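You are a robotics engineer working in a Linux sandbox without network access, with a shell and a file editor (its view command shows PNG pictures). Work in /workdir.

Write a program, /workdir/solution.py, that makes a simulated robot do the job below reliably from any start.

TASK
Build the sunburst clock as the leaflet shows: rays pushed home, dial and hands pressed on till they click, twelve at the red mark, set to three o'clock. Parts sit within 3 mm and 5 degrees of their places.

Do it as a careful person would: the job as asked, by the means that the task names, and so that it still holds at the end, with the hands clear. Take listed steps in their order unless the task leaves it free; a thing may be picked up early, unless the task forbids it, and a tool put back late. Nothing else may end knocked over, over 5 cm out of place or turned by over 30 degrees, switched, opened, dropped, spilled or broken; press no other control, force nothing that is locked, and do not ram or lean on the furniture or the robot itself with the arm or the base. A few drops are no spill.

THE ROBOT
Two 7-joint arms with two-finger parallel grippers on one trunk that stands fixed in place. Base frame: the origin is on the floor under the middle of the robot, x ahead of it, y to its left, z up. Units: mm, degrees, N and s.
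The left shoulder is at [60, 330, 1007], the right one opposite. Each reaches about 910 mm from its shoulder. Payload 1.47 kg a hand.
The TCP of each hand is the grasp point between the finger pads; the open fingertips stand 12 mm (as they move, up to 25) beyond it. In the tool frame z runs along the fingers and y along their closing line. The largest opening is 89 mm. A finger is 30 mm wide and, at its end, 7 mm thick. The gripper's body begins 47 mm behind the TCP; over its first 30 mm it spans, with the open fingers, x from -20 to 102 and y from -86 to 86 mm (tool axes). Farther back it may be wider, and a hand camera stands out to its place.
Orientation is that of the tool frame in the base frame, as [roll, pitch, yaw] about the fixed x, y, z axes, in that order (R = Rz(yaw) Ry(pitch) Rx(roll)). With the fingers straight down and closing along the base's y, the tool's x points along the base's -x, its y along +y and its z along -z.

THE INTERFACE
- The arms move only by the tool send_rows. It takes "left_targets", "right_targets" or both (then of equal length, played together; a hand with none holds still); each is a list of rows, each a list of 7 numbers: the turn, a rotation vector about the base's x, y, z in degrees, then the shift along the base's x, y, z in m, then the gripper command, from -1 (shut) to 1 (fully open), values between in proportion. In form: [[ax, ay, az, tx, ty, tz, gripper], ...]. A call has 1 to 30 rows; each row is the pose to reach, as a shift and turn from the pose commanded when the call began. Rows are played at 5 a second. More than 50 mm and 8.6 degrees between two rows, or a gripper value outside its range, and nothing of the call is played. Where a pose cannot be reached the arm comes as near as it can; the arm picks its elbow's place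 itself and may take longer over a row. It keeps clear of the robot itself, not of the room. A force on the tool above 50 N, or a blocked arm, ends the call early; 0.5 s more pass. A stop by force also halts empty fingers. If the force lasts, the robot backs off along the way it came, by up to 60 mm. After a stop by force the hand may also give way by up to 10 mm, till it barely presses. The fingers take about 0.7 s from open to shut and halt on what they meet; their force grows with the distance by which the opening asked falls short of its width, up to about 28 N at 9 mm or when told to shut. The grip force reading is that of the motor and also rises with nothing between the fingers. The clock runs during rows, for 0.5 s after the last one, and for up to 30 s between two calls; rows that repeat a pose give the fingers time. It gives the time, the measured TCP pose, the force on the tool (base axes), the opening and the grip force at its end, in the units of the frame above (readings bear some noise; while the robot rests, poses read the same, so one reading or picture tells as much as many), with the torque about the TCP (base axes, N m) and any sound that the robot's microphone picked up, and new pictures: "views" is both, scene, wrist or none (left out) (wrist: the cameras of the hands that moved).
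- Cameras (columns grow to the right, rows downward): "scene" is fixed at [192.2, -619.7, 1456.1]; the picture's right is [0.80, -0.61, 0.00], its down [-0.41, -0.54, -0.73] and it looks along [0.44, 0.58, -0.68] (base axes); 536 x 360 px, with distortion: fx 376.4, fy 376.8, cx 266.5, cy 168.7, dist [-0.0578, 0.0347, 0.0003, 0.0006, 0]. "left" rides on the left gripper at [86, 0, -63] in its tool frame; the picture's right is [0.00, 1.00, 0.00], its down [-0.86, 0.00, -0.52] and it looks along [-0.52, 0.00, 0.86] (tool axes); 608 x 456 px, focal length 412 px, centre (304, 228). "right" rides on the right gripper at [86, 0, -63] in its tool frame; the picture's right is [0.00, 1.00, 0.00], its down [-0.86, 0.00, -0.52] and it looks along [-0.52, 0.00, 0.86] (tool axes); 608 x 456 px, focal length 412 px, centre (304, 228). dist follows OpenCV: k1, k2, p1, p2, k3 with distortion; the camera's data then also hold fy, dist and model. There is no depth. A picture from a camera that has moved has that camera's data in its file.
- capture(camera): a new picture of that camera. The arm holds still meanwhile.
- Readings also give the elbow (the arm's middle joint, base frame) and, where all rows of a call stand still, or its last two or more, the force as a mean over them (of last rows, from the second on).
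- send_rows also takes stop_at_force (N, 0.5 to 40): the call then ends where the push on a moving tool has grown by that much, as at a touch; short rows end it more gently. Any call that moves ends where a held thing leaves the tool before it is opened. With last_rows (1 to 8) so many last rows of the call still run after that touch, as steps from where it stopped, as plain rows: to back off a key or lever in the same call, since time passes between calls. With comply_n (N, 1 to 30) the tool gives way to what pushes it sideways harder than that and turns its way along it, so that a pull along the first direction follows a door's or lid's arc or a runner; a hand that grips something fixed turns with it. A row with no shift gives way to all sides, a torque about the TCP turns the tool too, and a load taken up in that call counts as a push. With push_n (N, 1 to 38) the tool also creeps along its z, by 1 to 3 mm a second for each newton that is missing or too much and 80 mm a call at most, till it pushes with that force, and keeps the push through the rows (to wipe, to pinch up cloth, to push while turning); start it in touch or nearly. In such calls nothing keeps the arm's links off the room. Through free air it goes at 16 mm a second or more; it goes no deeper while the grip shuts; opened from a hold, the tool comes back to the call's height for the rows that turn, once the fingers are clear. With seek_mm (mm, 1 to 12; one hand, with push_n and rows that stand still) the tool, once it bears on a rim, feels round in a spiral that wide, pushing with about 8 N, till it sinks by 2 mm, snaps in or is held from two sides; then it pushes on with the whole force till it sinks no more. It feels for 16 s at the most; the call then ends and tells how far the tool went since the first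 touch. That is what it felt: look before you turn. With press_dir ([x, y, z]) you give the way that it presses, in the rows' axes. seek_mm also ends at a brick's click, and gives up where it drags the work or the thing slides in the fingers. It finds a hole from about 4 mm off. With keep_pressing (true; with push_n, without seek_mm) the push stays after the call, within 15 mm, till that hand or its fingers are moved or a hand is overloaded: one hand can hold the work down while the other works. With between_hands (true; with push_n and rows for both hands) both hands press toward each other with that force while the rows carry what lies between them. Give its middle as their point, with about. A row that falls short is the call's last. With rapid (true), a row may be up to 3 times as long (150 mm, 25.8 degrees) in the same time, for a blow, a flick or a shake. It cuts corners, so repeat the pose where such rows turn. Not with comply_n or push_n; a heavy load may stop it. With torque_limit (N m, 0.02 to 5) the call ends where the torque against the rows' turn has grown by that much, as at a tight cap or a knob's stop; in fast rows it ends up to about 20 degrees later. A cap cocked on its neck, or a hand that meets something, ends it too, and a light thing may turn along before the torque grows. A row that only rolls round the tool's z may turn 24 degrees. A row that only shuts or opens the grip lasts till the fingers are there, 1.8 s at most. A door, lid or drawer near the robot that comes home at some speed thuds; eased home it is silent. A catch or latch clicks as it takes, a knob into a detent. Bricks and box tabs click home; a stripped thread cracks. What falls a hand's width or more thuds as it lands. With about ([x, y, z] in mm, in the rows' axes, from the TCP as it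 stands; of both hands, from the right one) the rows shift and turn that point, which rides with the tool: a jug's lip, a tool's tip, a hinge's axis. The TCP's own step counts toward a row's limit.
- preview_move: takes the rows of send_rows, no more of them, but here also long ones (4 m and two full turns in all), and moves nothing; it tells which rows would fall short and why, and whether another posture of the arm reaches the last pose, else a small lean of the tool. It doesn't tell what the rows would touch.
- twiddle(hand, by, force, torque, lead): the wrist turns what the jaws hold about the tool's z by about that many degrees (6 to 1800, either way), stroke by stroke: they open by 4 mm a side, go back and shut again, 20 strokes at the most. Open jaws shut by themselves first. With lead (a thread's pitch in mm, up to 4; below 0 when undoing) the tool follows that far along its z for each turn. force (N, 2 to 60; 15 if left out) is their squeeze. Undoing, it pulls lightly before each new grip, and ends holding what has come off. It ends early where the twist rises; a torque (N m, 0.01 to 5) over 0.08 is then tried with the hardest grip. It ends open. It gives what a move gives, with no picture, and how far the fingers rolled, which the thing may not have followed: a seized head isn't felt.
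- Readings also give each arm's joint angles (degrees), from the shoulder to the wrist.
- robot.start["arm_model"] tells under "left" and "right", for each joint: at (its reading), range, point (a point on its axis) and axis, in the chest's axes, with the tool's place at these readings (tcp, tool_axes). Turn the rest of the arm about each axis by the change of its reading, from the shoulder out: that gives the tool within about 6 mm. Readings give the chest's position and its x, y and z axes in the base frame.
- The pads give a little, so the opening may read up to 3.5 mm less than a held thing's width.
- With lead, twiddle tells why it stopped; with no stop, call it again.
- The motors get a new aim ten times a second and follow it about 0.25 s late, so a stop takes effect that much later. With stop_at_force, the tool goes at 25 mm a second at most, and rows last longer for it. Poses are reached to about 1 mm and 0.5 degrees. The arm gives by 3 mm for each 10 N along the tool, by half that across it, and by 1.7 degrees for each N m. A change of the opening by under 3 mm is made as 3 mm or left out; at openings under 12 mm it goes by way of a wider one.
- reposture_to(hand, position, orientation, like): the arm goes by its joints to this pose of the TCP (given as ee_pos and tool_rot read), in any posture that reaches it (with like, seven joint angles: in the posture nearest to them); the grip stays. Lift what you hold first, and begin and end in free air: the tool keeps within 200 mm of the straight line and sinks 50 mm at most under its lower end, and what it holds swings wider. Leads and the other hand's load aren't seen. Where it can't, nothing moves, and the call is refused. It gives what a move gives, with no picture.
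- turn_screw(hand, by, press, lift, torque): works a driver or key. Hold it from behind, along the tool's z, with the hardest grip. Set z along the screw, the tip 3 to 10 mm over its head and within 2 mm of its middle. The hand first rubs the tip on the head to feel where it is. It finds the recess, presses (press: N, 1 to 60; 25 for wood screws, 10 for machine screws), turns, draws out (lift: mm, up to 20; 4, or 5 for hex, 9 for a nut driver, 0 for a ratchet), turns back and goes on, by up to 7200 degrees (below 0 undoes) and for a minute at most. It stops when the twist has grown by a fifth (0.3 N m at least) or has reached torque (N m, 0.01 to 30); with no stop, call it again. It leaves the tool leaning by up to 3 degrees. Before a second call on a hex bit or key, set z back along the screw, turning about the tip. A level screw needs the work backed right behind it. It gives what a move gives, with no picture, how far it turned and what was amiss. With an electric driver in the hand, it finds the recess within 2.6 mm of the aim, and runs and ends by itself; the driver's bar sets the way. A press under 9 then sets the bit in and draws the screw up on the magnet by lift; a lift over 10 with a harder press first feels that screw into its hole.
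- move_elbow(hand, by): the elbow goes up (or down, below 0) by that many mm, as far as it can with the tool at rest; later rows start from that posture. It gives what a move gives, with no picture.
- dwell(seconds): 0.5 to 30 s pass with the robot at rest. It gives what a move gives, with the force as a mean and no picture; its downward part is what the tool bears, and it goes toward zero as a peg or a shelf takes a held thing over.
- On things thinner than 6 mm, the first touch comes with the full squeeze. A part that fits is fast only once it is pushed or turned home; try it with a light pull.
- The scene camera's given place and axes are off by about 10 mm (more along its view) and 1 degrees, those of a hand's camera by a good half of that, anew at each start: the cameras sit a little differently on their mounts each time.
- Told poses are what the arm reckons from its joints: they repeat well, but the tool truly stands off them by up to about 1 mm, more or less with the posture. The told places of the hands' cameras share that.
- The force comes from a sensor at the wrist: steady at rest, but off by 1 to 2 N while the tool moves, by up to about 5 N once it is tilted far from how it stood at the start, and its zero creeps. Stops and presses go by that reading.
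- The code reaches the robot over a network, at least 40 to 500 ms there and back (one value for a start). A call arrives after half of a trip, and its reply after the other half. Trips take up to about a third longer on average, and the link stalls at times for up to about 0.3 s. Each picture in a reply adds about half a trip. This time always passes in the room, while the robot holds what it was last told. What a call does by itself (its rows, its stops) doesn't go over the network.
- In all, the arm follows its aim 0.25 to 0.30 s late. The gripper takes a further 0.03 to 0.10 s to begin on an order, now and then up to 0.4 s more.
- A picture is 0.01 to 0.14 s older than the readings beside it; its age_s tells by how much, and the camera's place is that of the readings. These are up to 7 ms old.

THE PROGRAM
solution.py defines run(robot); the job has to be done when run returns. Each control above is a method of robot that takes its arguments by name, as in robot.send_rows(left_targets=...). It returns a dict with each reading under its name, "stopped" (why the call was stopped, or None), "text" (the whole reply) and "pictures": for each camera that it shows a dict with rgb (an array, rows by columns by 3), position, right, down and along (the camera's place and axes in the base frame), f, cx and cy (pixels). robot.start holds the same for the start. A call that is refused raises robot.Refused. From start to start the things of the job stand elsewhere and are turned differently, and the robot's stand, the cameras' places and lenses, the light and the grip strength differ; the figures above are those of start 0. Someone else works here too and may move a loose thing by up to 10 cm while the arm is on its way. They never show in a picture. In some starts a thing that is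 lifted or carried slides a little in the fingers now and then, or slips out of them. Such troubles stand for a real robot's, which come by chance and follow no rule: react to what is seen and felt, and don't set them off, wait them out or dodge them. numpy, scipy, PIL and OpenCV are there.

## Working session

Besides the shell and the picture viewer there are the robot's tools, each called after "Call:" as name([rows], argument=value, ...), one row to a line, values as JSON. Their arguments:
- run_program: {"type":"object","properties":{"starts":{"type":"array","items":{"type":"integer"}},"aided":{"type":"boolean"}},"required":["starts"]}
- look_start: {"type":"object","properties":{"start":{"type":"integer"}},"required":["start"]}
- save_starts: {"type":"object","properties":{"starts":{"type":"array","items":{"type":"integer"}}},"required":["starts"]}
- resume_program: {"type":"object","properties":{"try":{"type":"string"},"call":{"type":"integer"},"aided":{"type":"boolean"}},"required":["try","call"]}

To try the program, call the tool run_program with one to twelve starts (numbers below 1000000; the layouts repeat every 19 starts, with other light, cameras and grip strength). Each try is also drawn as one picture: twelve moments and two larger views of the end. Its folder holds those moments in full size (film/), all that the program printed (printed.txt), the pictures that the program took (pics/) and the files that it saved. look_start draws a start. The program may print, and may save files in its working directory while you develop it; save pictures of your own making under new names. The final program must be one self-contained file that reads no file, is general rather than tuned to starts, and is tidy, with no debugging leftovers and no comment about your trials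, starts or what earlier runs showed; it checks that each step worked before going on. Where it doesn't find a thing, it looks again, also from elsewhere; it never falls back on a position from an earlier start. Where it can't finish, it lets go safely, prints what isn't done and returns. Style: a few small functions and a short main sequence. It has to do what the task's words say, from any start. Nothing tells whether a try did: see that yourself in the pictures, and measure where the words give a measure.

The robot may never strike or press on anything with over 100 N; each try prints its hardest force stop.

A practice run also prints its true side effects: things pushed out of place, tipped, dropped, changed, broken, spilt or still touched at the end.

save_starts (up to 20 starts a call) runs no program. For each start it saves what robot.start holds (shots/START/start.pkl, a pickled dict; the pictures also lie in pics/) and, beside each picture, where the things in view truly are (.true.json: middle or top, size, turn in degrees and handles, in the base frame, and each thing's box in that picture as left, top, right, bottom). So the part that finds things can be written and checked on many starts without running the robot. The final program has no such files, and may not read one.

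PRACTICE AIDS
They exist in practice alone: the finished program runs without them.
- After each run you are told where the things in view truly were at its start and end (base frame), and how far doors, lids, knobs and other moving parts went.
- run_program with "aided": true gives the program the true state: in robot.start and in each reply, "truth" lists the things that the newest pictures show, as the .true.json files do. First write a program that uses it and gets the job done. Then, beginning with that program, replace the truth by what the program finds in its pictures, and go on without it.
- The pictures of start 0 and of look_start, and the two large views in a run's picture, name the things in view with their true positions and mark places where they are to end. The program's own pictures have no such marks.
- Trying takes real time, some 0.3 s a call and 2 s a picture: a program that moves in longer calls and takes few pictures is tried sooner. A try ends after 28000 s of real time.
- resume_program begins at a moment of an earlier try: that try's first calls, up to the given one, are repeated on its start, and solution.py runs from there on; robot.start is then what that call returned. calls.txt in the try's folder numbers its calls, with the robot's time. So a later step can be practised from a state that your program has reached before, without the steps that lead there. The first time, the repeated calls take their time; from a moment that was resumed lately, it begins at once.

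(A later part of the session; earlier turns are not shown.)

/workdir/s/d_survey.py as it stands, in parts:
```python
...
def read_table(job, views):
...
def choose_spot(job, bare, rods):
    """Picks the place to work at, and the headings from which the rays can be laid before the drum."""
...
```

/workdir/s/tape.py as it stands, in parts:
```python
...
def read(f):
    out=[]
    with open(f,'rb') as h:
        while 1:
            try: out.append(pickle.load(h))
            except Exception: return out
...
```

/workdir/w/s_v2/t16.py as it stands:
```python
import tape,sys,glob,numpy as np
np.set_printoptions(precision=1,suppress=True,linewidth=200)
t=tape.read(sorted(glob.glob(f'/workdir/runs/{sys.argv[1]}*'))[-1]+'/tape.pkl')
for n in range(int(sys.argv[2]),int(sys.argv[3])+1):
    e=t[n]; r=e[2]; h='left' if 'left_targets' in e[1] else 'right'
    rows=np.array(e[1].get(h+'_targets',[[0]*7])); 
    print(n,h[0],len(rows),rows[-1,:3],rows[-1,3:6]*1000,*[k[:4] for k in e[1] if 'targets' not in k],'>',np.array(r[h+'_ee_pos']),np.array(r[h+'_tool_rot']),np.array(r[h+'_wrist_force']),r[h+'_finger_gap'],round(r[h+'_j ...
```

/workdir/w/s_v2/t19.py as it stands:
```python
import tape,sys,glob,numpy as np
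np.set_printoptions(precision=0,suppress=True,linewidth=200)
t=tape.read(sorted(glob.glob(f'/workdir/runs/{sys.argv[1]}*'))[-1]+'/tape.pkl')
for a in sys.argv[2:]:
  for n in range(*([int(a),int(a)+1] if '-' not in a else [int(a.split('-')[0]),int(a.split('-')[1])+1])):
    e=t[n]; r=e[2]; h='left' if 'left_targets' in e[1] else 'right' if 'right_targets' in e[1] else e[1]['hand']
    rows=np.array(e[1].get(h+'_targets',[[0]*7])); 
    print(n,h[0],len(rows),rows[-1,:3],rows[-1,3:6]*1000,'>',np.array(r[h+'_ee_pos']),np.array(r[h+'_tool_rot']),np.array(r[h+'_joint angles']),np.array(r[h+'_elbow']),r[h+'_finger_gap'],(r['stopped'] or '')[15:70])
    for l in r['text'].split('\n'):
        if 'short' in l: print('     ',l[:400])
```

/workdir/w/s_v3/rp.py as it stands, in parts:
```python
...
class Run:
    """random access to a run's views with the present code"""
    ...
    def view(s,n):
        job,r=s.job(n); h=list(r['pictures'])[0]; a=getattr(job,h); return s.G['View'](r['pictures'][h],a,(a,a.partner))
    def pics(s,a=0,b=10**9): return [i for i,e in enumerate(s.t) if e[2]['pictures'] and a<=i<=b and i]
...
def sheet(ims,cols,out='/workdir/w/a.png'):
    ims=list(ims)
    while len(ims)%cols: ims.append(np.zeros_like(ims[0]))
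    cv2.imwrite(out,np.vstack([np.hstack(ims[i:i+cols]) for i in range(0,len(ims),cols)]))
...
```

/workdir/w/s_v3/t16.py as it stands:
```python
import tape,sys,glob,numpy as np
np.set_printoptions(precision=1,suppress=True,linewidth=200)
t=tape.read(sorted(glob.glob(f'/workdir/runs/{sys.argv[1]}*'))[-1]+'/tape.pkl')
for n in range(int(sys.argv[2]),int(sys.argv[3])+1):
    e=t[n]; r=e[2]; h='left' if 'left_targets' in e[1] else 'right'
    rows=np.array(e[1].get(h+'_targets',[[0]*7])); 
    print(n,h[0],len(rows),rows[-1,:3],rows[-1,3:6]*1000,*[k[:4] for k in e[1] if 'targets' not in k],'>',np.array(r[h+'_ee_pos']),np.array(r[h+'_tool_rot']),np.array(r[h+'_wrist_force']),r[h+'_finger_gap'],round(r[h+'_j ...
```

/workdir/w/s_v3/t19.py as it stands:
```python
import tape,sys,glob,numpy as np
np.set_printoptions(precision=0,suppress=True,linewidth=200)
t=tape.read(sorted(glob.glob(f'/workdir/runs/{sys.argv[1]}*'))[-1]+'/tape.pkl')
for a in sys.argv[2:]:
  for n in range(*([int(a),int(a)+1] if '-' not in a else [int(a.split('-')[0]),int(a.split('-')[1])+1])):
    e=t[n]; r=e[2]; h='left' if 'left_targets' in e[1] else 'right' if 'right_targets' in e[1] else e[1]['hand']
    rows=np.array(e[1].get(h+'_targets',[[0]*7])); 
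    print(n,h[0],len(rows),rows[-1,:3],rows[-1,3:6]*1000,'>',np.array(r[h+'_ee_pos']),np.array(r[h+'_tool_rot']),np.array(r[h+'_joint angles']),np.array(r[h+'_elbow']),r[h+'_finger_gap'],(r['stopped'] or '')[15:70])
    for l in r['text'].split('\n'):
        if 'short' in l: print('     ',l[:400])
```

Call:
run_program(starts=[95,96,97,99,100,101,102,104,107,108,109,111], aided=true)

```text
start 95: the program ran to its end; ended at 1766 s after 937 calls; force stops 0; side effects: none; picture: runs/031_start95/film.png
truly, at the start (base frame, mm): clock drum middle [633.0, -76.0, 756.0], turned 108.0 degrees; walnut ray middle [556.0, 291.0, 752.0], turned -100.0 degrees; brass rod middle [540.0, -324.0, 750.0], turned -90.0 degrees; walnut ray middle [601.0, 283.0, 752.0], turned -100.0 degrees; brass rod middle [500.0, -346.0, 737.0], turned -85.0 degrees; walnut ray middle [646.0, 275.0, 752.0], turned -100.0 degrees; brass rod middle [610.0, -324.0, 750.0], turned -90.0 degrees; walnut ray middle [692.0, 267.0, 752.0], turned -100.0 degrees; brass rod middle [645.0, -324.0, 750.0], turned -90.0 degrees; walnut ray middle [737.0, 260.0, 752.0], turned -100.0 degrees; brass rod middle [680.0, -324.0, 750.0], turned -90.0 degrees; walnut ray middle [782.0, 252.0, 752.0], turned -100.0 degrees; brass rod middle [715.0, -324.0, 750.0], turned -90.0 degrees; clock dial middle [830.0, -400.0, 748.0], turned -66.0 degrees; short hour hand middle [633.0, 383.0, 742.0], turned -10.0 degrees; long minute hand middle [750.0, 363.0, 743.0], turned -100.0 degrees
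truly, at the end (base frame, mm): clock drum middle [601.0, 2.0, 756.0], turned 165.0 degrees; walnut ray middle [704.0, 27.0, 740.0], turned 13.0 degrees; brass rod middle [534.0, -64.0, 740.0], turned -136.0 degrees; walnut ray middle [628.0, 105.0, 738.0], turned 76.0 degrees; brass rod middle [692.0, -23.0, 740.0], turned -15.0 degrees; walnut ray middle [675.0, -75.0, 738.0], turned -47.0 degrees; brass rod middle [509.0, 28.0, 739.0], turned 163.0 degrees; walnut ray middle [572.0, -101.0, 739.0], turned -106.0 degrees; brass rod middle [577.0, 93.0, 740.0], turned 105.0 degrees; walnut ray middle [498.0, -25.0, 740.0], turned -166.0 degrees; brass rod middle [669.0, 67.0, 740.0], turned 43.0 degrees; walnut ray middle [527.0, 78.0, 738.0], turned 133.0 degrees; brass rod middle [625.0, -91.0, 740.0], turned -76.0 degrees; clock dial middle [601.0, 2.0, 761.0], turned 164.0 degrees; short hour hand middle [586.0, 6.0, 773.0], turned 165.0 degrees; long minute hand middle [594.0, -22.0, 782.0], turned 164.0 degrees
Trying again: the clock did not turn freely
The clock is built.
calls 937 cpu 83

start 96: the program ran to its end; ended at 832 s after 391 calls; force stops 0; side effects: none; picture: runs/031_start96/film.png
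truly, at the start (base frame, mm): clock drum middle [659.0, -94.0, 756.0], turned -173.0 degrees; walnut ray middle [564.0, 190.0, 752.0], turned -96.0 degrees; brass rod middle [538.0, -425.0, 750.0], turned -91.0 degrees; walnut ray middle [610.0, 185.0, 752.0], turned -96.0 degrees; brass rod middle [573.0, -425.0, 750.0], turned -91.0 degrees; walnut ray middle [656.0, 180.0, 752.0], turned -96.0 degrees; brass rod middle [608.0, -426.0, 750.0], turned -91.0 degrees; walnut ray middle [701.0, 175.0, 752.0], turned -96.0 degrees; brass rod middle [846.0, -346.0, 737.0], turned -6.0 degrees; walnut ray middle [747.0, 170.0, 752.0], turned -96.0 degrees; brass rod middle [550.0, -562.0, 737.0], turned -5.0 degrees; walnut ray middle [793.0, 165.0, 752.0], turned -96.0 degrees; brass rod middle [713.0, -428.0, 750.0], turned -91.0 degrees; clock dial middle [821.0, -475.0, 754.0], turned 16.0 degrees; short hour hand middle [636.0, 286.0, 742.0], turned -6.0 degrees; long minute hand middle [754.0, 274.0, 743.0], turned -96.0 degrees
truly, at the end (base frame, mm): clock drum middle [600.0, -88.0, 756.0], turned -35.0 degrees; walnut ray middle [494.0, -79.0, 740.0], turned 174.0 degrees; brass rod middle [538.0, -425.0, 750.0], turned -91.0 degrees; walnut ray middle [556.0, 8.0, 739.0], turned 114.0 degrees; brass rod middle [573.0, -425.0, 750.0], turned -91.0 degrees; walnut ray middle [670.0, 121.0, 747.0], turned -98.0 degrees; brass rod middle [608.0, -426.0, 750.0], turned -91.0 degrees; walnut ray middle [697.0, 176.0, 752.0], turned -83.0 degrees; brass rod middle [846.0, -346.0, 737.0], turned -6.0 degrees; walnut ray middle [747.0, 170.0, 752.0], turned -96.0 degrees; brass rod middle [550.0, -562.0, 737.0], turned -5.0 degrees; walnut ray middle [793.0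, 165.0, 752.0], turned -96.0 degrees; brass rod middle [713.0, -428.0, 750.0], turned -91.0 degrees; clock dial middle [821.0, -475.0, 754.0], turned 16.0 degrees; short hour hand middle [636.0, 287.0, 742.0], turned -6.0 degrees; long minute hand middle [754.0, 274.0, 743.0], turned -96.0 degrees
Trying again: the fingers met something on the way to the walnut ray
Trying again: the fingers met something on the way to the walnut ray
Trying again: the fingers met something on the way to the walnut ray
Trying again: the fingers met something on the way to the walnut ray
Trying again: the fingers met something on the way to the walnut ray
Trying again: the fingers met something on the way to the walnut ray
Not done: walnut rays, brass rods, dial, hour hand, minute hand, last check
calls 391 cpu 74

start 97: the program ran to its end; ended at 1926 s after 880 calls; force stops 0; side effects: none; picture: runs/031_start97/film.png
truly, at the start (base frame, mm): clock drum middle [703.0, -131.0, 756.0], turned -18.0 degrees; walnut ray middle [569.0, 234.0, 752.0], turned -91.0 degrees; brass rod middle [546.0, -368.0, 750.0], turned -95.0 degrees; walnut ray middle [615.0, 233.0, 752.0], turned -91.0 degrees; brass rod middle [581.0, -371.0, 750.0], turned -95.0 degrees; walnut ray middle [661.0, 232.0, 752.0], turned -91.0 degrees; brass rod middle [616.0, -374.0, 750.0], turned -95.0 degrees; walnut ray middle [707.0, 232.0, 752.0], turned -91.0 degrees; brass rod middle [650.0, -377.0, 750.0], turned -95.0 degrees; walnut ray middle [753.0, 231.0, 752.0], turned -91.0 degrees; brass rod middle [685.0, -380.0, 750.0], turned -95.0 degrees; walnut ray middle [799.0, 230.0, 752.0], turned -91.0 degrees; brass rod middle [720.0, -383.0, 750.0], turned -95.0 degrees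; clock dial middle [865.0, -437.0, 750.0], turned 175.0 degrees; short hour hand middle [632.0, 337.0, 742.0], turned -1.0 degrees; long minute hand middle [751.0, 335.0, 743.0], turned -91.0 degrees
truly, at the end (base frame, mm): clock drum middle [605.0, -45.0, 756.0], turned -17.0 degrees; walnut ray middle [634.0, 57.0, 739.0], turned 75.0 degrees; brass rod middle [695.0, -73.0, 740.0], turned -17.0 degrees; walnut ray middle [709.0, -22.0, 739.0], turned 12.0 degrees; brass rod middle [535.0, -109.0, 740.0], turned -139.0 degrees; walnut ray middle [677.0, -124.0, 738.0], turned -48.0 degrees; brass rod middle [514.0, -18.0, 740.0], turned 164.0 degrees; walnut ray middle [574.0, -147.0, 738.0], turned -107.0 degrees; brass rod middle [583.0, 46.0, 740.0], turned 103.0 degrees; walnut ray middle [502.0, -70.0, 740.0], turned -167.0 degrees; brass rod middle [672.0, 21.0, 740.0], turned 46.0 degrees; walnut ray middle [533.0, 33.0, 738.0], turned 132.0 degrees; brass rod middle [626.0, -137.0, 740.0], turned -77.0 degrees; clock dial middle [605.0, -45.0, 761.0], turned -17.0 degrees; short hour hand middle [620.0, -50.0, 773.0], turned -17.0 degrees; long minute hand middle [612.0, -22.0, 782.0], turned -17.0 degrees
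Trying again: the left hand did not get where it was sent
The clock is built.
calls 880 cpu 87

start 99: the program ran to its end; ended at 1495 s after 678 calls; force stops 0; side effects: none; picture: runs/031_start99/film.png
truly, at the start (base frame, mm): clock drum middle [701.0, -39.0, 756.0], turned 151.0 degrees; walnut ray middle [565.0, 260.0, 752.0], turned -97.0 degrees; brass rod middle [537.0, -395.0, 750.0], turned -88.0 degrees; walnut ray middle [610.0, 254.0, 752.0], turned -97.0 degrees; brass rod middle [572.0, -394.0, 750.0], turned -88.0 degrees; walnut ray middle [656.0, 248.0, 752.0], turned -97.0 degrees; brass rod middle [683.0, -284.0, 737.0], turned 4.0 degrees; walnut ray middle [702.0, 243.0, 752.0], turned -97.0 degrees; brass rod middle [642.0, -392.0, 750.0], turned -88.0 degrees; walnut ray middle [747.0, 237.0, 752.0], turned -97.0 degrees; brass rod middle [841.0, -285.0, 737.0], turned 1.0 degrees; walnut ray middle [793.0, 231.0, 752.0], turned -97.0 degrees; brass rod middle [504.0, -461.0, 737.0], turned 87.0 degrees; clock dial middle [858.0, -468.0, 747.0], turned 54.0 degrees; short hour hand middle [638.0, 356.0, 742.0], turned -7.0 degrees; long minute hand middle [756.0, 340.0, 743.0], turned -97.0 degrees
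truly, at the end (base frame, mm): clock drum middle [600.0, -25.0, 756.0], turned 85.0 degrees; walnut ray middle [707.0, -33.0, 738.0], turned -4.0 degrees; brass rod middle [537.0, -395.0, 750.0], turned -88.0 degrees; walnut ray middle [643.0, -121.0, 740.0], turned -67.0 degrees; brass rod middle [572.0, -394.0, 750.0], turned -88.0 degrees; walnut ray middle [538.0, -110.0, 738.0], turned -126.0 degrees; brass rod middle [683.0, -284.0, 737.0], turned 4.0 degrees; walnut ray middle [494.0, -14.0, 739.0], turned 174.0 degrees; brass rod middle [642.0, -392.0, 750.0], turned -88.0 degrees; walnut ray middle [749.0, 230.0, 757.0], turned -91.0 degrees; brass rod middle [841.0, -285.0, 737.0], turned 1.0 degrees; walnut ray middle [556.0, 72.0, 740.0], turned 114.0 degrees; brass rod middle [504.0, -461.0, 737.0], turned 87.0 degrees; clock dial middle [858.0, -468.0, 747.0], turned 54.0 degrees; short hour hand middle [638.0, 356.0, 742.0], turned -7.0 degrees; long minute hand middle [756.0, 340.0, 743.0], turned -97.0 degrees
Trying again: no walnut ray is in sight
Trying again: no walnut ray is in sight
Trying again: no walnut ray is in sight
Trying again: no walnut ray is in sight
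Trying again: no walnut ray is in sight
Trying again: no walnut ray is in sight
Not done: walnut rays, brass rods, dial, hour hand, minute hand, last check
calls 678 cpu 179

start 100: the program ran to its end; ended at 374 s after 165 calls; force stops 0; side effects: none; picture: runs/031_start100/film.png
truly, at the start (base frame, mm): clock drum middle [723.0, -159.0, 756.0], turned 117.0 degrees; walnut ray middle [560.0, 228.0, 752.0], turned -99.0 degrees; brass rod middle [541.0, -400.0, 750.0], turned -96.0 degrees; walnut ray middle [605.0, 220.0, 752.0], turned -99.0 degrees; brass rod middle [576.0, -404.0, 750.0], turned -96.0 degrees; walnut ray middle [651.0, 213.0, 752.0], turned -99.0 degrees; brass rod middle [611.0, -408.0, 750.0], turned -96.0 degrees; walnut ray middle [696.0, 205.0, 752.0], turned -99.0 degrees; brass rod middle [645.0, -412.0, 750.0], turned -96.0 degrees; walnut ray middle [742.0, 198.0, 752.0], turned -99.0 degrees; brass rod middle [595.0, -510.0, 737.0], turned 163.0 degrees; walnut ray middle [787.0, 190.0, 752.0], turned -99.0 degrees; brass rod middle [715.0, -420.0, 750.0], turned -96.0 degrees; clock dial middle [830.0, -503.0, 749.0], turned 2.0 degrees; yellow t-shirt middle [725.0, 670.0, 732.0], its own corners (two of the hem, then the upper outer ends) [[520.0, 519.0, 732.0], [520.0, 820.0, 733.0], [826.0, 900.0, 733.0], [826.0, 439.0, 733.0]], the middle of its top edge [905.0, 670.0, 732.0], 100% lying open
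truly, at the end (base frame, mm): clock drum middle [723.0, -159.0, 756.0], turned 117.0 degrees; walnut ray middle [560.0, 228.0, 752.0], turned -99.0 degrees; brass rod middle [541.0, -400.0, 750.0], turned -96.0 degrees; walnut ray middle [605.0, 220.0, 752.0], turned -99.0 degrees; brass rod middle [576.0, -404.0, 750.0], turned -96.0 degrees; walnut ray middle [651.0, 213.0, 752.0], turned -99.0 degrees; brass rod middle [611.0, -408.0, 750.0], turned -96.0 degrees; walnut ray middle [696.0, 205.0, 752.0], turned -99.0 degrees; brass rod middle [645.0, -412.0, 750.0], turned -96.0 degrees; walnut ray middle [742.0, 198.0, 752.0], turned -99.0 degrees; brass rod middle [595.0, -510.0, 737.0], turned 163.0 degrees; walnut ray middle [787.0, 190.0, 752.0], turned -99.0 degrees; brass rod middle [715.0, -420.0, 750.0], turned -96.0 degrees; clock dial middle [830.0, -503.0, 749.0], turned 2.0 degrees; short hour hand middle [637.0, 320.0, 742.0], turned -9.0 degrees; long minute hand middle [754.0, 301.0, 743.0], turned -99.0 degrees
Trying again: no drum is in sight
Trying again: no drum is in sight
Trying again: no drum is in sight
Trying again: no drum is in sight
Trying again: no drum is in sight
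Not done: finding the drum, walnut rays, brass rods, dial, hour hand, minute hand, last check
calls 165 cpu 17

start 101: the program ran to its end; ended at 2004 s after 916 calls; force stops 0; side effects: none; picture: runs/031_start101/film.png
truly, at the start (base frame, mm): clock drum middle [687.0, -113.0, 756.0], turned -2.0 degrees; walnut ray middle [567.0, 282.0, 752.0], turned -95.0 degrees; brass rod middle [534.0, -376.0, 750.0], turned -86.0 degrees; walnut ray middle [613.0, 278.0, 752.0], turned -95.0 degrees; brass rod middle [569.0, -373.0, 750.0], turned -86.0 degrees; walnut ray middle [659.0, 274.0, 752.0], turned -95.0 degrees; brass rod middle [604.0, -371.0, 750.0], turned -86.0 degrees; walnut ray middle [705.0, 270.0, 752.0], turned -95.0 degrees; brass rod middle [639.0, -368.0, 750.0], turned -86.0 degrees; walnut ray middle [751.0, 267.0, 752.0], turned -95.0 degrees; brass rod middle [674.0, -366.0, 750.0], turned -86.0 degrees; walnut ray middle [797.0, 263.0, 752.0], turned -95.0 degrees; brass rod middle [709.0, -363.0, 750.0], turned -86.0 degrees; clock dial middle [859.0, -400.0, 750.0], turned -62.0 degrees; short hour hand middle [636.0, 381.0, 742.0], turned -5.0 degrees; long minute hand middle [755.0, 371.0, 743.0], turned -95.0 degrees
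truly, at the end (base frame, mm): clock drum middle [609.0, -6.0, 756.0], turned 44.0 degrees; walnut ray middle [639.0, 96.0, 740.0], turned 73.0 degrees; brass rod middle [700.0, -30.0, 740.0], turned -14.0 degrees; walnut ray middle [713.0, 19.0, 738.0], turned 13.0 degrees; brass rod middle [540.0, -71.0, 740.0], turned -137.0 degrees; walnut ray middle [684.0, -82.0, 738.0], turned -45.0 degrees; brass rod middle [518.0, 21.0, 740.0], turned 164.0 degrees; walnut ray middle [580.0, -108.0, 740.0], turned -106.0 degrees; brass rod middle [587.0, 86.0, 740.0], turned 104.0 degrees; walnut ray middle [506.0, -31.0, 738.0], turned -167.0 degrees; brass rod middle [676.0, 61.0, 740.0], turned 46.0 degrees; walnut ray middle [535.0, 71.0, 739.0], turned 134.0 degrees; brass rod middle [632.0, -97.0, 740.0], turned -76.0 degrees; clock dial middle [609.0, -6.0, 761.0], turned 44.0 degrees; short hour hand middle [620.0, 5.0, 773.0], turned 44.0 degrees; long minute hand middle [592.0, 12.0, 782.0], turned 43.0 degrees
The clock is built.
calls 916 cpu 89

start 102: the program ran to its end; ended at 1794 s after 972 calls; force stops 0; side effects: none; picture: runs/031_start102/film.png
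truly, at the start (base frame, mm): clock drum middle [688.0, 72.0, 756.0], turned -153.0 degrees; walnut ray middle [566.0, 344.0, 752.0], turned -95.0 degrees; brass rod middle [537.0, -282.0, 750.0], turned -92.0 degrees; walnut ray middle [612.0, 340.0, 752.0], turned -95.0 degrees; brass rod middle [572.0, -283.0, 750.0], turned -92.0 degrees; walnut ray middle [658.0, 335.0, 752.0], turned -95.0 degrees; brass rod middle [607.0, -284.0, 750.0], turned -92.0 degrees; walnut ray middle [704.0, 331.0, 752.0], turned -95.0 degrees; brass rod middle [642.0, -285.0, 750.0], turned -92.0 degrees; walnut ray middle [749.0, 326.0, 752.0], turned -95.0 degrees; brass rod middle [677.0, -286.0, 750.0], turned -92.0 degrees; walnut ray middle [795.0, 322.0, 752.0], turned -95.0 degrees; brass rod middle [712.0, -287.0, 750.0], turned -92.0 degrees; clock dial middle [856.0, -291.0, 751.0], turned 98.0 degrees; short hour hand middle [636.0, 442.0, 742.0], turned -5.0 degrees; long minute hand middle [755.0, 430.0, 743.0], turned -95.0 degrees
truly, at the end (base frame, mm): clock drum middle [605.0, 1.0, 756.0], turned -134.0 degrees; walnut ray middle [633.0, 103.0, 740.0], turned 74.0 degrees; brass rod middle [697.0, -24.0, 740.0], turned -17.0 degrees; walnut ray middle [708.0, 28.0, 738.0], turned 14.0 degrees; brass rod middle [538.0, -66.0, 740.0], turned -136.0 degrees; walnut ray middle [681.0, -74.0, 739.0], turned -45.0 degrees; brass rod middle [513.0, 25.0, 737.0], turned 165.0 degrees; walnut ray middle [577.0, -102.0, 740.0], turned -106.0 degrees; brass rod middle [580.0, 91.0, 740.0], turned 106.0 degrees; walnut ray middle [503.0, -26.0, 738.0], turned -166.0 degrees; brass rod middle [630.0, -90.0, 740.0], turned -75.0 degrees; walnut ray middle [529.0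, 75.0, 738.0], turned 136.0 degrees; brass rod middle [671.0, 69.0, 740.0], turned 47.0 degrees; clock dial middle [605.0, 1.0, 761.0], turned -135.0 degrees; short hour hand middle [594.0, -10.0, 773.0], turned -135.0 degrees; long minute hand middle [622.0, -17.0, 782.0], turned -136.0 degrees
Trying again: the left hand did not get where it was sent
Trying again: the fingers missed the walnut ray
The clock is built.
calls 972 cpu 101

start 104: the program ran to its end; ended at 1664 s after 768 calls; force stops 0; side effects: none; picture: runs/031_start104/film.png
truly, at the start (base frame, mm): clock drum middle [726.0, -106.0, 756.0], turned -71.0 degrees; walnut ray middle [610.0, 181.0, 752.0], turned -94.0 degrees; brass rod middle [583.0, -466.0, 750.0], turned -96.0 degrees; walnut ray middle [656.0, 177.0, 752.0], turned -94.0 degrees; brass rod middle [618.0, -470.0, 750.0], turned -96.0 degrees; walnut ray middle [702.0, 174.0, 752.0], turned -94.0 degrees; brass rod middle [686.0, -391.0, 737.0], turned 164.0 degrees; walnut ray middle [748.0, 170.0, 752.0], turned -94.0 degrees; brass rod middle [687.0, -477.0, 750.0], turned -96.0 degrees; walnut ray middle [794.0, 167.0, 752.0], turned -94.0 degrees; brass rod middle [722.0, -481.0, 750.0], turned -96.0 degrees; walnut ray middle [839.0, 163.0, 752.0], turned -94.0 degrees; brass rod middle [757.0, -485.0, 750.0], turned -96.0 degrees; clock dial middle [890.0, -547.0, 751.0], turned 70.0 degrees; short hour hand middle [678.0, 280.0, 742.0], turned -4.0 degrees; long minute hand middle [797.0, 271.0, 743.0], turned -94.0 degrees
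truly, at the end (base frame, mm): clock drum middle [608.0, -89.0, 756.0], turned -155.0 degrees; walnut ray middle [542.0, 236.0, 734.0], turned -95.0 degrees; brass rod middle [583.0, -466.0, 750.0], turned -96.0 degrees; walnut ray middle [714.0, -98.0, 739.0], turned -5.0 degrees; brass rod middle [618.0, -470.0, 750.0], turned -96.0 degrees; walnut ray middle [652.0, -185.0, 739.0], turned -66.0 degrees; brass rod middle [686.0, -391.0, 737.0], turned 164.0 degrees; walnut ray middle [547.0, -176.0, 740.0], turned -125.0 degrees; brass rod middle [687.0, -477.0, 750.0], turned -96.0 degrees; walnut ray middle [503.0, -79.0, 738.0], turned 174.0 degrees; brass rod middle [722.0, -481.0, 750.0], turned -96.0 degrees; walnut ray middle [564.0, 8.0, 739.0], turned 114.0 degrees; brass rod middle [757.0, -485.0, 750.0], turned -96.0 degrees; clock dial middle [890.0, -547.0, 751.0], turned 70.0 degrees; short hour hand middle [676.0, 280.0, 742.0], turned -4.0 degrees; long minute hand middle [795.0, 271.0, 743.0], turned -94.0 degrees
Trying again: no walnut ray is in sight
Trying again: no walnut ray is in sight
Trying again: no walnut ray is in sight
Trying again: no walnut ray is in sight
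Trying again: no walnut ray is in sight
Trying again: no walnut ray is in sight
Not done: walnut rays, brass rods, dial, hour hand, minute hand, last check
calls 768 cpu 220

start 107: the program ran to its end; ended at 2502 s after 1092 calls; force stops 0; side effects: none; picture: runs/031_start107/film.png
truly, at the start (base frame, mm): clock drum middle [688.0, -102.0, 756.0], turned -126.0 degrees; brass rod middle [535.0, -363.0, 750.0], turned -90.0 degrees; walnut ray middle [617.0, 244.0, 752.0], turned -91.0 degrees; brass rod middle [570.0, -364.0, 750.0], turned -90.0 degrees; walnut ray middle [663.0, 243.0, 752.0], turned -91.0 degrees; brass rod middle [605.0, -364.0, 750.0], turned -90.0 degrees; walnut ray middle [709.0, 242.0, 752.0], turned -91.0 degrees; brass rod middle [640.0, -364.0, 750.0], turned -90.0 degrees; walnut ray middle [755.0, 242.0, 752.0], turned -91.0 degrees; brass rod middle [675.0, -364.0, 750.0], turned -90.0 degrees; walnut ray middle [801.0, 241.0, 752.0], turned -91.0 degrees; brass rod middle [710.0, -364.0, 750.0], turned -90.0 degrees; clock dial middle [839.0, -393.0, 753.0], turned -142.0 degrees; short hour hand middle [632.0, 347.0, 742.0], turned -1.0 degrees; long minute hand middle [751.0, 346.0, 743.0], turned -91.0 degrees; yellow t-shirt middle [725.0, 720.0, 732.0], its own corners (two of the hem, then the upper outer ends) [[520.0, 569.0, 732.0], [520.0, 870.0, 733.0], [826.0, 950.0, 733.0], [826.0, 489.0, 733.0]], the middle of its top edge [905.0, 720.0, 732.0], 100% lying open
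truly, at the end (base frame, mm): walnut ray middle [632.0, 66.0, 740.0], turned 72.0 degrees; brass rod middle [530.0, -99.0, 740.0], turned -138.0 degrees; walnut ray middle [703.0, -12.0, 738.0], turned 13.0 degrees; brass rod middle [691.0, -62.0, 740.0], turned -15.0 degrees; walnut ray middle [672.0, -114.0, 739.0], turned -48.0 degrees; brass rod middle [509.0, -6.0, 737.0], turned 160.0 degrees; walnut ray middle [569.0, -138.0, 740.0], turned -107.0 degrees; brass rod middle [578.0, 57.0, 740.0], turned 104.0 degrees; walnut ray middle [496.0, -58.0, 738.0], turned -168.0 degrees; brass rod middle [621.0, -128.0, 740.0], turned -76.0 degrees; walnut ray middle [527.0, 42.0, 738.0], turned 133.0 degrees; brass rod middle [669.0, 29.0, 740.0], turned 43.0 degrees; clock dial middle [600.0, -36.0, 761.0], turned -137.0 degrees; short hour hand middle [588.0, -47.0, 773.0], turned -137.0 degrees; long minute hand middle [616.0, -54.0, 782.0], turned -137.0 degrees; rod rest middle [694.0, -370.0, 741.0], turned -90.0 degrees
Trying again: the fingers met something on the way to the walnut ray
Trying again: the fingers met something on the way to the walnut ray
Trying again: the fingers met something on the way to the walnut ray
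Trying again: the fingers met something on the way to the walnut ray
Trying again: the fingers met something on the way to the walnut ray
The clock is built.
calls 1092 cpu 141

start 108: the program ran to its end; ended at 1978 s after 973 calls; force stops 0; side effects: none; picture: runs/031_start108/film.png
truly, at the start (base frame, mm): clock drum middle [694.0, 3.0, 756.0], turned 150.0 degrees; walnut ray middle [559.0, 293.0, 752.0], turned -103.0 degrees; brass rod middle [547.0, -497.0, 737.0], turned 12.0 degrees; walnut ray middle [604.0, 283.0, 752.0], turned -103.0 degrees; brass rod middle [558.0, -371.0, 750.0], turned -85.0 degrees; walnut ray middle [649.0, 273.0, 752.0], turned -103.0 degrees; brass rod middle [593.0, -368.0, 750.0], turned -85.0 degrees; walnut ray middle [694.0, 263.0, 752.0], turned -103.0 degrees; brass rod middle [628.0, -365.0, 750.0], turned -85.0 degrees; walnut ray middle [739.0, 252.0, 752.0], turned -103.0 degrees; brass rod middle [663.0, -362.0, 750.0], turned -85.0 degrees; walnut ray middle [784.0, 242.0, 752.0], turned -103.0 degrees; brass rod middle [698.0, -359.0, 750.0], turned -85.0 degrees; clock dial middle [839.0, -426.0, 747.0], turned -44.0 degrees; short hour hand middle [642.0, 381.0, 742.0], turned -13.0 degrees; long minute hand middle [758.0, 355.0, 743.0], turned -103.0 degrees
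truly, at the end (base frame, mm): clock drum middle [608.0, -11.0, 756.0], turned 163.0 degrees; walnut ray middle [638.0, 91.0, 738.0], turned 74.0 degrees; brass rod middle [699.0, -38.0, 740.0], turned -15.0 degrees; walnut ray middle [712.0, 11.0, 740.0], turned 12.0 degrees; brass rod middle [537.0, -75.0, 740.0], turned -139.0 degrees; walnut ray middle [680.0, -89.0, 738.0], turned -48.0 degrees; brass rod middle [517.0, 18.0, 739.0], turned 161.0 degrees; walnut ray middle [575.0, -112.0, 739.0], turned -109.0 degrees; brass rod middle [588.0, 81.0, 740.0], turned 103.0 degrees; walnut ray middle [505.0, -35.0, 740.0], turned -167.0 degrees; brass rod middle [677.0, 54.0, 740.0], turned 44.0 degrees; walnut ray middle [536.0, 67.0, 738.0], turned 133.0 degrees; brass rod middle [628.0, -104.0, 740.0], turned -79.0 degrees; clock dial middle [608.0, -11.0, 761.0], turned 163.0 degrees; short hour hand middle [594.0, -6.0, 773.0], turned 162.0 degrees; long minute hand middle [601.0, -34.0, 782.0], turned 162.0 degrees
Trying again: the fingers missed the walnut ray
Trying again: the right hand did not get where it was sent
The clock is built.
calls 973 cpu 95

start 109: the program ran to its end; ended at 1829 s after 892 calls; force stops 0; side effects: none; picture: runs/031_start109/film.png
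truly, at the start (base frame, mm): clock drum middle [621.0, -141.0, 756.0], turned 61.0 degrees; walnut ray middle [565.0, 234.0, 752.0], turned -90.0 degrees; brass rod middle [540.0, -374.0, 750.0], turned -90.0 degrees; walnut ray middle [611.0, 234.0, 752.0], turned -90.0 degrees; brass rod middle [505.0, -365.0, 737.0], turned -89.0 degrees; walnut ray middle [657.0, 234.0, 752.0], turned -90.0 degrees; brass rod middle [610.0, -374.0, 750.0], turned -90.0 degrees; walnut ray middle [703.0, 234.0, 752.0], turned -90.0 degrees; brass rod middle [645.0, -374.0, 750.0], turned -90.0 degrees; walnut ray middle [749.0, 234.0, 752.0], turned -90.0 degrees; brass rod middle [680.0, -374.0, 750.0], turned -90.0 degrees; walnut ray middle [795.0, 234.0, 752.0], turned -90.0 degrees; brass rod middle [608.0, -286.0, 737.0], turned 176.0 degrees; clock dial middle [808.0, -401.0, 755.0], turned 54.0 degrees; short hour hand middle [626.0, 338.0, 742.0], turned 0.0 degrees; long minute hand middle [745.0, 338.0, 743.0], turned -90.0 degrees
truly, at the end (base frame, mm): clock drum middle [600.0, -42.0, 756.0], turned 103.0 degrees; walnut ray middle [632.0, 60.0, 738.0], turned 72.0 degrees; brass rod middle [531.0, -105.0, 740.0], turned -138.0 degrees; walnut ray middle [703.0, -17.0, 738.0], turned 13.0 degrees; brass rod middle [691.0, -68.0, 740.0], turned -15.0 degrees; walnut ray middle [672.0, -120.0, 739.0], turned -48.0 degrees; brass rod middle [579.0, 50.0, 740.0], turned 103.0 degrees; walnut ray middle [569.0, -143.0, 738.0], turned -107.0 degrees; brass rod middle [669.0, 23.0, 740.0], turned 42.0 degrees; walnut ray middle [496.0, -65.0, 739.0], turned -167.0 degrees; brass rod middle [623.0, -133.0, 740.0], turned -75.0 degrees; walnut ray middle [528.0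, 36.0, 740.0], turned 133.0 degrees; brass rod middle [508.0, -12.0, 739.0], turned 161.0 degrees; clock dial middle [600.0, -42.0, 761.0], turned 103.0 degrees; short hour hand middle [596.0, -26.0, 773.0], turned 103.0 degrees; long minute hand middle [576.0, -47.0, 782.0], turned 103.0 degrees
The clock is built.
calls 892 cpu 81

start 111: the program ran to its end; ended at 273 s after 132 calls; force stops 0; side effects: none; picture: runs/031_start111/film.png
truly, at the start (base frame, mm): clock drum middle [728.0, -132.0, 756.0], turned 156.0 degrees; walnut ray middle [560.0, 215.0, 752.0], turned -95.0 degrees; brass rod middle [526.0, -439.0, 750.0], turned -83.0 degrees; walnut ray middle [605.0, 212.0, 752.0], turned -95.0 degrees; brass rod middle [561.0, -435.0, 750.0], turned -83.0 degrees; walnut ray middle [651.0, 208.0, 752.0], turned -95.0 degrees; brass rod middle [596.0, -431.0, 750.0], turned -83.0 degrees; walnut ray middle [697.0, 204.0, 752.0], turned -95.0 degrees; brass rod middle [631.0, -426.0, 750.0], turned -83.0 degrees; walnut ray middle [743.0, 201.0, 752.0], turned -95.0 degrees; brass rod middle [665.0, -422.0, 750.0], turned -83.0 degrees; walnut ray middle [789.0, 197.0, 752.0], turned -95.0 degrees; brass rod middle [700.0, -418.0, 750.0], turned -83.0 degrees; clock dial middle [829.0, -443.0, 753.0], turned -104.0 degrees; short hour hand middle [628.0, 314.0, 742.0], turned -5.0 degrees; long minute hand middle [747.0, 305.0, 743.0], turned -95.0 degrees
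truly, at the end (base frame, mm): clock drum middle [728.0, -132.0, 756.0], turned 156.0 degrees; brass rod middle [526.0, -439.0, 750.0], turned -83.0 degrees; brass rod middle [561.0, -435.0, 750.0], turned -83.0 degrees; brass rod middle [596.0, -431.0, 750.0], turned -83.0 degrees; brass rod middle [631.0, -426.0, 750.0], turned -83.0 degrees; brass rod middle [665.0, -422.0, 750.0], turned -83.0 degrees; walnut ray middle [789.0, 197.0, 752.0], turned -95.0 degrees; brass rod middle [700.0, -418.0, 750.0], turned -83.0 degrees; clock dial middle [829.0, -443.0, 753.0], turned -104.0 degrees; rod rest middle [686.0, -426.0, 741.0], turned -83.0 degrees; ray rest middle [676.0, 232.0, 739.0], turned -95.0 degrees; yellow t-shirt middle [725.0, 670.0, 732.0], its own corners (two of the hem, then the upper outer ends) [[520.0, 519.0, 732.0], [520.0, 820.0, 733.0], [826.0, 900.0, 733.0], [826.0, 439.0, 733.0]], the middle of its top edge [905.0, 670.0, 732.0], 100% lying open
Trying again: the left hand did not get where it was sent
Trying again: the left hand did not get where it was sent
Trying again: the left hand did not get where it was sent
Trying again: the left hand did not get where it was sent
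Trying again: the left hand did not get where it was sent
Trying again: the left hand did not get where it was sent
Not done: walnut rays, brass rods, dial, hour hand, minute hand, last check
calls 132 cpu 15
```

```bash
cd /workdir; echo == 100; head -24 runs/031_start100/log.txt | cut -c1-160; echo == 111; sed -n 12,34p runs/031_start111/log.txt | cut -c1-200; echo == 96;  grep -n -m1 -B9 -A22 "Trying" runs/031_start96/log.txt | grep -v "drum\|inspect" | cut -c1-170
```

```text
== 100
    4 reposture right [ 608.5    0.2 1055.5] [ 75  17 -45  97  -6  45  38] > [ 44  13 -10  96 -21  46  47] [ 0.  -0.2  0. ]
  9 find drum  <[ 730.3 -157.9  751.7] h-153.0 t[0. 0.] s0.97> err [-7.   2.3 -2.3] 0.0
    17 see drum <[ 728.9 -156.8  751.7] h-153.1 t[-0.  -0.1] s0.97> moved [ 0.7 -1.6 -0.1] err [-6.3  0.7 -2.3] -0.1
    17 see drum <[ 728.9 -157.5  752.7] h-153.2 t[-0.1 -0.3] s0.96> moved [ 1.  -1.   0.9] err [-6.   1.3 -1.3] -0.2
    17 see drum <[ 728.3 -156.7  752.8] h-153.1 t[ 0.1 -0.2] s0.95> moved [ 1.2 -1.9  1.1] err [-5.8  0.4 -1.2] -0.1
    17 see drum <[ 728.4 -157.2  753.3] h-153.0 t[ 0.  -0.2] s0.95> moved [ 1.3 -1.5  1.6] err [-5.7  0.8 -0.7] -0.0
  17 calibrate right table 730.4 mount [-4.41, -0.32, -2.79, 0.24, -0.06, -0.23]
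    19 !   
    27 !   
    35 !   
    43 !   
Trying again: no drum is in sight
    48 !   
    56 !   
    64 !   
    72 !   
Trying again: no drum is in sight
    77 !   
    85 !   
    93 !   
    101 !   
Trying again: no drum is in sight
    106 !   
    114 !   
== 111
    30 see drum <[ 730.1 -133.7  754.6] h-114.2 t[ 0.1 -0.1] s0.98> moved [2.6 0.4 0.6] err [0.7 2.6 0.6] -0.2
    30 see drum <[ 729.  -134.9  754.5] h-114.1 t[-0.   0.2] s0.96> moved [ 4.2 -0.1  0.5] err [2.3 2.1 0.5] -0.1
    30 see drum <[ 729.5 -133.9  756.3] h-114.1 t[ 0.3 -0.3] s0.97> moved [ 3.1 -0.1  2.3] err [1.1 2.1 2.3] -0.1
    30 see drum <[ 728.6 -134.9  755.9] h-114.2 t[ 0.3 -0.4] s0.97> moved [ 4.4 -0.5  1.9] err [2.4 1.7 1.9] -0.2
  30 calibrate left table 730.4 mount [-2.11, -3.45, 1.59, 0.25, -0.65, -0.21]
  44 find drum  <[ 727.9 -132.1  752.1] h-114.2 t[0. 0.] s0.98> err [ 0.1 -0.1 -1.9] -0.2
    44 see drum <[ 728.  -132.   754.5] h-114.2 t[ 0. -0.] s0.98> moved [-0.1  0.1 -0.1] err [-0.   0.   0.5] -0.2
  44 choose_spot [600. -64.   0.] walnut ray:55 brass rod:-75
  47 find drum  <[ 728.6 -132.2  752.2] h-114.3 t[0. 0.] s0.98> err [-0.1  0.6 -1.8] -0.3
    47 see drum <[ 728.6 -132.1  754.5] h-114.4 t[ 0. -0.] s0.98> moved [-0.1  0.  -0.1] err [-0.2  0.6  0.5] -0.4
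  47 inspect  | true 
  47 inspect  | true 
47 turn_clock  left -10.6
    48 !   
    49 !   
    50 !   
Trying again: the left hand did not get where it was sent
  55 find drum  <[ 728.2 -132.6  752.3] h-114.3 t[0. 0.] s0.98> err [ 0.5  0.4 -1.7] -0.3
    55 see drum <[ 728.3 -132.6  754.5] h-114.3 t[ 0. -0.] s0.98> moved [-0.1  0.  -0.1] err [0.4 0.5 0.5] -0.3
  55 inspect  | true 
  55 inspect  | true 
55 turn_clock  left -10.7
    56 !   
== 96
55-    95 push [ 0.3 -1.7  3. ] [514.7 254.2 765. ] | other [-0.1 -0.1  0.2] [ 589.7 -449.9  949.7]
56-  100 find walnut ray  <[509.7 248.4 737.1] h-100.4 t[ 0.4 -0. ] s0.73> err [-0.6  0.2  3.1] -0.4
57-    102 see walnut ray <[509.3 248.4 734.9] h-99.7 t[-0.7  0.3] s0.88> moved [ 0.1 -0.4 -2.2] err [-0.5 -0.2  0.9] 0.3
58-  104 close_on left walnut ray gap 24.1 off [ 0.3 -0.6  0.5] tilt [-0.4  0.3] j [-44  33  54 128 -44  39 -59]
59-110 hold_both  left walnut ray <[676.4  21.8 734.5] h55.0 t[0. 0.] s0.00>
63-    117 see walnut ray <[676.7  23.1 734.5] h54.5 t[ 0. -0.] s0.90> moved [ 1.2  0.6 -0. ] err [1.5 0.7 0.5] -0.5
64:Trying again: the fingers missed the walnut ray
65-    121 force [-0.4 -0.4  0.5] tcp [676.6  22.6 755.1] | other [-0.4 -0.6  0.2] [596.1 -93.6 784.9]
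66-    125 force [-0.2 -0.4  0.1] tcp [596.1 -93.6 784.9] | other [-0.4 -0.2  0.3] [590.2 450.2 951.4]
67-    126 ! stopped in row 2 (right hand): the force on the tool changed by as much as   
72-131 fit_ray  left walnut ray 120
73-131 fetch_ray  left walnut ray 120
74-  135 find walnut ray  <[726.3  16.3 734.4] h54.9 t[ 1.2 -0.7] s0.71> err [-0.2 -0.   0.4] -0.1
75-135 slide_free  left walnut ray <[726.3  16.3 734.4] h54.9 t[ 1.2 -0.7] s0.71>
76-  135 way_out [-40.   0.   0.]
77-    137 ! stopped in row 15 (left hand): the force on the tool changed by as much as   
78-    138 push [1.4 1.9 5.5] [694.4  13.9 764.5] | other [-0.3 -0.3  0.1] [ 590.4 -449.6  949.5]
79-  143 find walnut ray  <[700.8  17.4 744.3] h57.8 t[ 1.2 -0.8] s0.72> err [ 1.   0.6 10.3] -0.2
80-    145 see walnut ray <[700.2  16.8 734.3] h57.6 t[0.4 0.1] s0.90> moved [ -1.    0.2 -10. ] err [0.2 0.8 0.3] -0.4
81-  147 close_on left walnut ray gap 24.1 off [ 0.5 -0.5 -1. ] tilt [0.6 0.1] j [ 17  72  25  42 -26  70  92]
82-153 hold_both  left walnut ray <[677.1  21.8 734.5] h55.0 t[0. 0.] s0.00>
86-    160 see walnut ray <[677.5  22.8 734.5] h55.5 t[ 0. -0.] s0.91> moved [1.  0.3 0. ] err [1.1 0.7 0.5] 0.5
```

```bash
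cd /workdir; for s in 99 104 107; do echo == $s; grep -n "Trying\|!\|slide_free\|way_out" runs/031_start$s/log.txt | grep -v "force on the tool\|snap\|click" | cut -c1-150 | head -14; done
```

```text
== 99
168:    297 ! stopped in row 4 (left hand): the held thing left the tool; the commanded p  
169:Trying again: the left hand did not get where it was sent
207:    363 !   
208:    383 !   
209:    385 !   
210:Trying again: no walnut ray is in sight
217:    398 !   
218:    400 !   
219:    418 !   
220:    420 !   
221:Trying again: no walnut ray is in sight
228:    433 !   
229:    435 !   
231:    456 !   
== 104
31:59 slide_free  left walnut ray <[610.9 188.9 751.3] h-94.4 t[-1.1  0.2] s0.87>
32:  59 way_out [-70.7  70.7   0. ]
37:68 slide_free  left walnut ray <[568.8 214.5 750.1] h-88.7 t[-0.6 -0. ] s0.67>
38:  68 way_out [-28.3  28.3   0. ]
42:78 slide_free  left walnut ray <[656.4 185.3 751.5] h-94.4 t[-0.4  0. ] s0.87>
43:  78 way_out [-112.6   65.     0. ]
48:87 slide_free  left walnut ray <[561.9 220.7 737.3] h-92.0 t[0.2 0.1] s0.75>
49:  87 way_out [-20.   34.6   0. ]
53:95 slide_free  left walnut ray <[559.3 227.5 737. ] h-95.2 t[0.2 0. ] s0.74>
54:  95 way_out [-21.2  21.2   0. ]
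88:159 slide_free  left walnut ray <[702.2 181.8 751.4] h-94.4 t[-0.8  0.1] s0.89>
89:  159 way_out [ -38.8 -144.9    0. ]
93:168 slide_free  left walnut ray <[690.9 131.1 748.8] h-90.7 t[1.2 0. ] s0.77>
94:  168 way_out [  -0. -110.    0.]
== 107
31:59 slide_free  left walnut ray <[571.  252.1 751.7] h-90.7 t[-0.5  0. ] s0.87>
32:  59 way_out [-69.3 -40.    0. ]
36:67 slide_free  left walnut ray <[550.7 240.3 752.6] h-90.8 t[-2.  0.] s0.89>
37:  67 way_out [-43.3  25.    0. ]
72:128 slide_free  left walnut ray <[617.  251.  751.7] h-90.7 t[-0.4  0. ] s0.88>
73:  128 way_out [  41.4 -154.5    0. ]
79:Trying again: the fingers met something on the way to the walnut ray
89:Trying again: the fingers met something on the way to the walnut ray
99:Trying again: the fingers met something on the way to the walnut ray
107:173 slide_free  left walnut ray <[631.7 206.4 749.5] h-90.9 t[ 1.6 -0. ] s0.70>
108:  173 way_out [  33.6 -125.6    0. ]
114:Trying again: the fingers met something on the way to the walnut ray
124:Trying again: the fingers met something on the way to the walnut ray
161:256 slide_free  left walnut ray <[663.9 253.2 751.7] h-82.8 t[0.3 0. ] s0.89>
```

```bash
cd /workdir/s; python t19.py 031_start100 17-28 | cut -c1-260; python t16.py 031_start100 18 21;  python t19.py 031_start111 47-51 | cut -c1-260; python t16.py 031_start111 48 50; cat > t23.py <<'E'
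from rp import *
import re
from scipy import ndimage
ims=[]
for run in sys.argv[1:]:
    R=Run(run); G=R.G; globals().update({k:v for k,v in G.items() if k[0]!='_' and k not in('R','G','run','np','sys')})
    txt=open(R.d+'/log.txt').read(); n=int(re.search(r'(\d+) choose_spot',txt)[1]); ns=R.pics(0,n)[-6:-1]
    job,_=R.job(n); job.clock=[p for k,p in map(tpose,R.T.truth) if k is DRUM][0]
    bare,rods=read_table(job,[R.view(i) for i in ns]); choose_spot(job,bare,rods)
    im=np.dstack([bare*120+(job.room>0)*135]*3).astype(np.uint8)[::-1,::-1]
    ims.append(cv2.resize(im,None,fx=1.7,fy=1.7,interpolation=0))
sheet(ims,3)
E
python t23.py 031_start{95,96,99,104,107,108,109,111,102}
```

```text
17 r 1 [0. 0. 0.] [0. 0. 0.] > [ 696. -167.  807.] [-180.  -25.   14.] [ 20.  35.  -6. 107.  11.  14.  -8.] [ 258. -262. 1218.] 88.8 
18 r 10 [-6. 24. -0.] [-106. -283.  143.] > [ 590. -450.  950.] [180.  -0.  14.] [ -0.  15. -14. 101.   4.  64. -30.] [ 185. -343. 1277.] 88.8 
19 l 18 [  33.  -19. -117.] [ 100. -608.  103.] > [ 684. -124. 1048.] [177. -29.   7.] [ 37.  61.  24.  21. -42.  79.  52.] [ 269.  144. 1108.] 88.8 
      left hand out of reach, approached as far as the arm can: row 18 (row 18: the arm is stretched; short by 35.0 mm and 7.0 degrees)
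20 l 1 [0. 0. 0.] [0. 0. 0.] > [ 684. -124. 1048.] [177. -29.   7.] [ 37.  61.  24.  21. -42.  79.  52.] [ 269.  144. 1108.] 88.8 
21 l 13 [ 3. -2. -6.] [-59. 424.  54.] > [ 624.  300. 1102.] [180. -31.   0.] [-12.  -6.  15. 113.   0.  42.   3.] [  82.  321. 1304.] 88.8 
22 l 1 [0. 0. 0.] [0. 0. 0.] > [ 624.  300. 1102.] [180. -31.   0.] [-12.  -6.  15. 113.   0.  42.   3.] [  83.  321. 1304.] 88.8 
23 l 6 [ 0. -0. -0.] [  0. 180.  -0.] > [ 624.  479. 1102.] [180. -31.  -0.] [-19.  -1.   2. 108.  13.  44. -25.] [ 103.  343. 1301.] 88.8 
24 l 1 [0. 0. 0.] [0. 0. 0.] > [ 624.  480. 1102.] [180. -31.   0.] [-19.  -1.   2. 108.  13.  44. -24.] [ 103.  343. 1301.] 88.8 
25 l 12 [-0.  0.  0.] [   0. -420.    1.] > [ 625.   60. 1102.] [-180.  -31.   -0.] [  5.  10.  28.  95. -26.  52.  42.] [ 153.  298. 1288.] 88.8 
26 l 1 [0. 0. 0.] [0. 0. 0.] > [ 625.   61. 1102.] [-180.  -31.   -0.] [  5.  10.  28.  95. -26.  52.  42.] [ 152.  298. 1288.] 88.8 
27 l 7 [-0.  0.  0.] [  59. -229.  -44.] > [ 674. -133. 1063.] [-180.  -31.   -0.] [ 39.  60.  22.  21. -42.  80.  46.] [ 263.  140. 1112.] 88.8 
      left hand out of reach, approached as far as the arm can: row 6 (row 6: the arm is stretched; short by 3.0 mm and 0.0 degrees)
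28 l 1 [0. 0. 0.] [0. 0. 0.] > [ 674. -133. 1065.] [180. -31.  -0.] [ 39.  60.  22.  21. -42.  80.  46.] [ 263.  140. 1113.] 88.8 
18 r 10 [-6.3 24.3 -0. ] [-105.6 -283.4  142.6] > [ 590.2 -449.8  950.4] [179.9  -0.2  14.4] [ 0.6  0.1 -0.3] 88.8 -30 
19 l 18 [  32.5  -18.6 -116.7] [  99.6 -608.   103.5] > [ 683.7 -123.8 1048. ] [176.6 -29.4   7.3] [-0.1  0.1  0. ] 88.8 52 
20 l 1 [0. 0. 0.] [0. 0. 0.] view > [ 683.5 -123.9 1047.8] [176.6 -29.3   7.4] [-0.1  0.   0.1] 88.8 52 
21 l 13 [ 3.  -1.5 -5.7] [-59.2 423.9  54.3] > [ 623.5  300.2 1102.3] [179.5 -30.8   0.3] [ 0.  -0.1 -0.1] 88.8 3 
47 l 1 [0. 0. 0.] [0. 0. 0.] > [ 688. -132. 1026.] [180. -31.   0.] [ 44.  54.  -7.  38. -16.  66.  45.] [ 255.  148. 1139.] 88.8 
48 l 6 [  3.  11. -30.] [  35.    4. -165.] > [ 718. -128.  870.] [-180.  -20.  -28.] [35. 74.  2. 23. -6. 63. 10.] [ 301.  158. 1040.] 88.8 
      left hand out of reach, approached as far as the arm can: row 6 (row 6: the arm is stretched; short by 10.0 mm and 2.0 degrees)
49 l 1 [-0.  0. -2.] [  4.  -1. -10.] > [ 719. -127.  869.] [-180.  -20.  -28.] [35. 76.  2. 20. -6. 64.  9.] [ 302.  158. 1029.] 88.8 
      left hand out of reach, approached as far as the arm can: row 1 (row 1: the arm is stretched; short by 9.0 mm and 1.0 degrees)
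50 l 1 [-0.  0. -1.] [ 3. -2. -8.] > [ 718. -127.  864.] [-180.  -20.  -29.] [35. 76.  2. 19. -5. 64.  8.] [ 302.  158. 1025.] 88.8 
      left hand out of reach, approached as far as the arm can: row 1 (row 1: the arm is stretched; short by 6.0 mm and 1.0 degrees)
51 l 1 [-0. -0.  0.] [0. 0. 0.] > [ 718. -126.  864.] [-180.  -20.  -29.] [35. 76.  2. 19. -5. 64.  8.] [ 302.  158. 1026.] 88.8 
48 l 6 [  3.   10.7 -29.5] [  34.5    3.7 -165. ] > [ 717.6 -127.9  870.5] [-179.7  -20.4  -27.5] [ 0.   0.3 -0.2] 88.8 10 
49 l 1 [-0.1  0.5 -1.9] [ 4.4 -0.5 -9.8] > [ 718.7 -126.7  869. ] [-179.7  -20.4  -28. ] [0.2 0.  0.8] 88.8 9 
50 l 1 [-0.1  0.5 -1.4] [ 3.3 -1.7 -8.3] > [ 718.4 -127.   864.1] [-179.7  -20.2  -28.7] [0.2 0.4 0.2] 88.8 8 
  36 choose_spot [600.   0.   0.] walnut ray:50 brass rod:-75
  40 choose_spot [600. -88.   0.] walnut ray:55 brass rod:-75
  36 choose_spot [600. -24.   0.] walnut ray:55 brass rod:-75
  40 choose_spot [608. -88.   0.] walnut ray:55 brass rod:-75
  40 choose_spot [600. -32.   0.] walnut ray:60 brass rod:-75
  37 choose_spot [600.   0.   0.] walnut ray:50 brass rod:-75
  40 choose_spot [600. -40.   0.] walnut ray:60 brass rod:-75
  42 choose_spot [600. -64.   0.] walnut ray:55 brass rod:-75
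  36 choose_spot [600.   0.   0.] walnut ray:75 brass rod:-75
```

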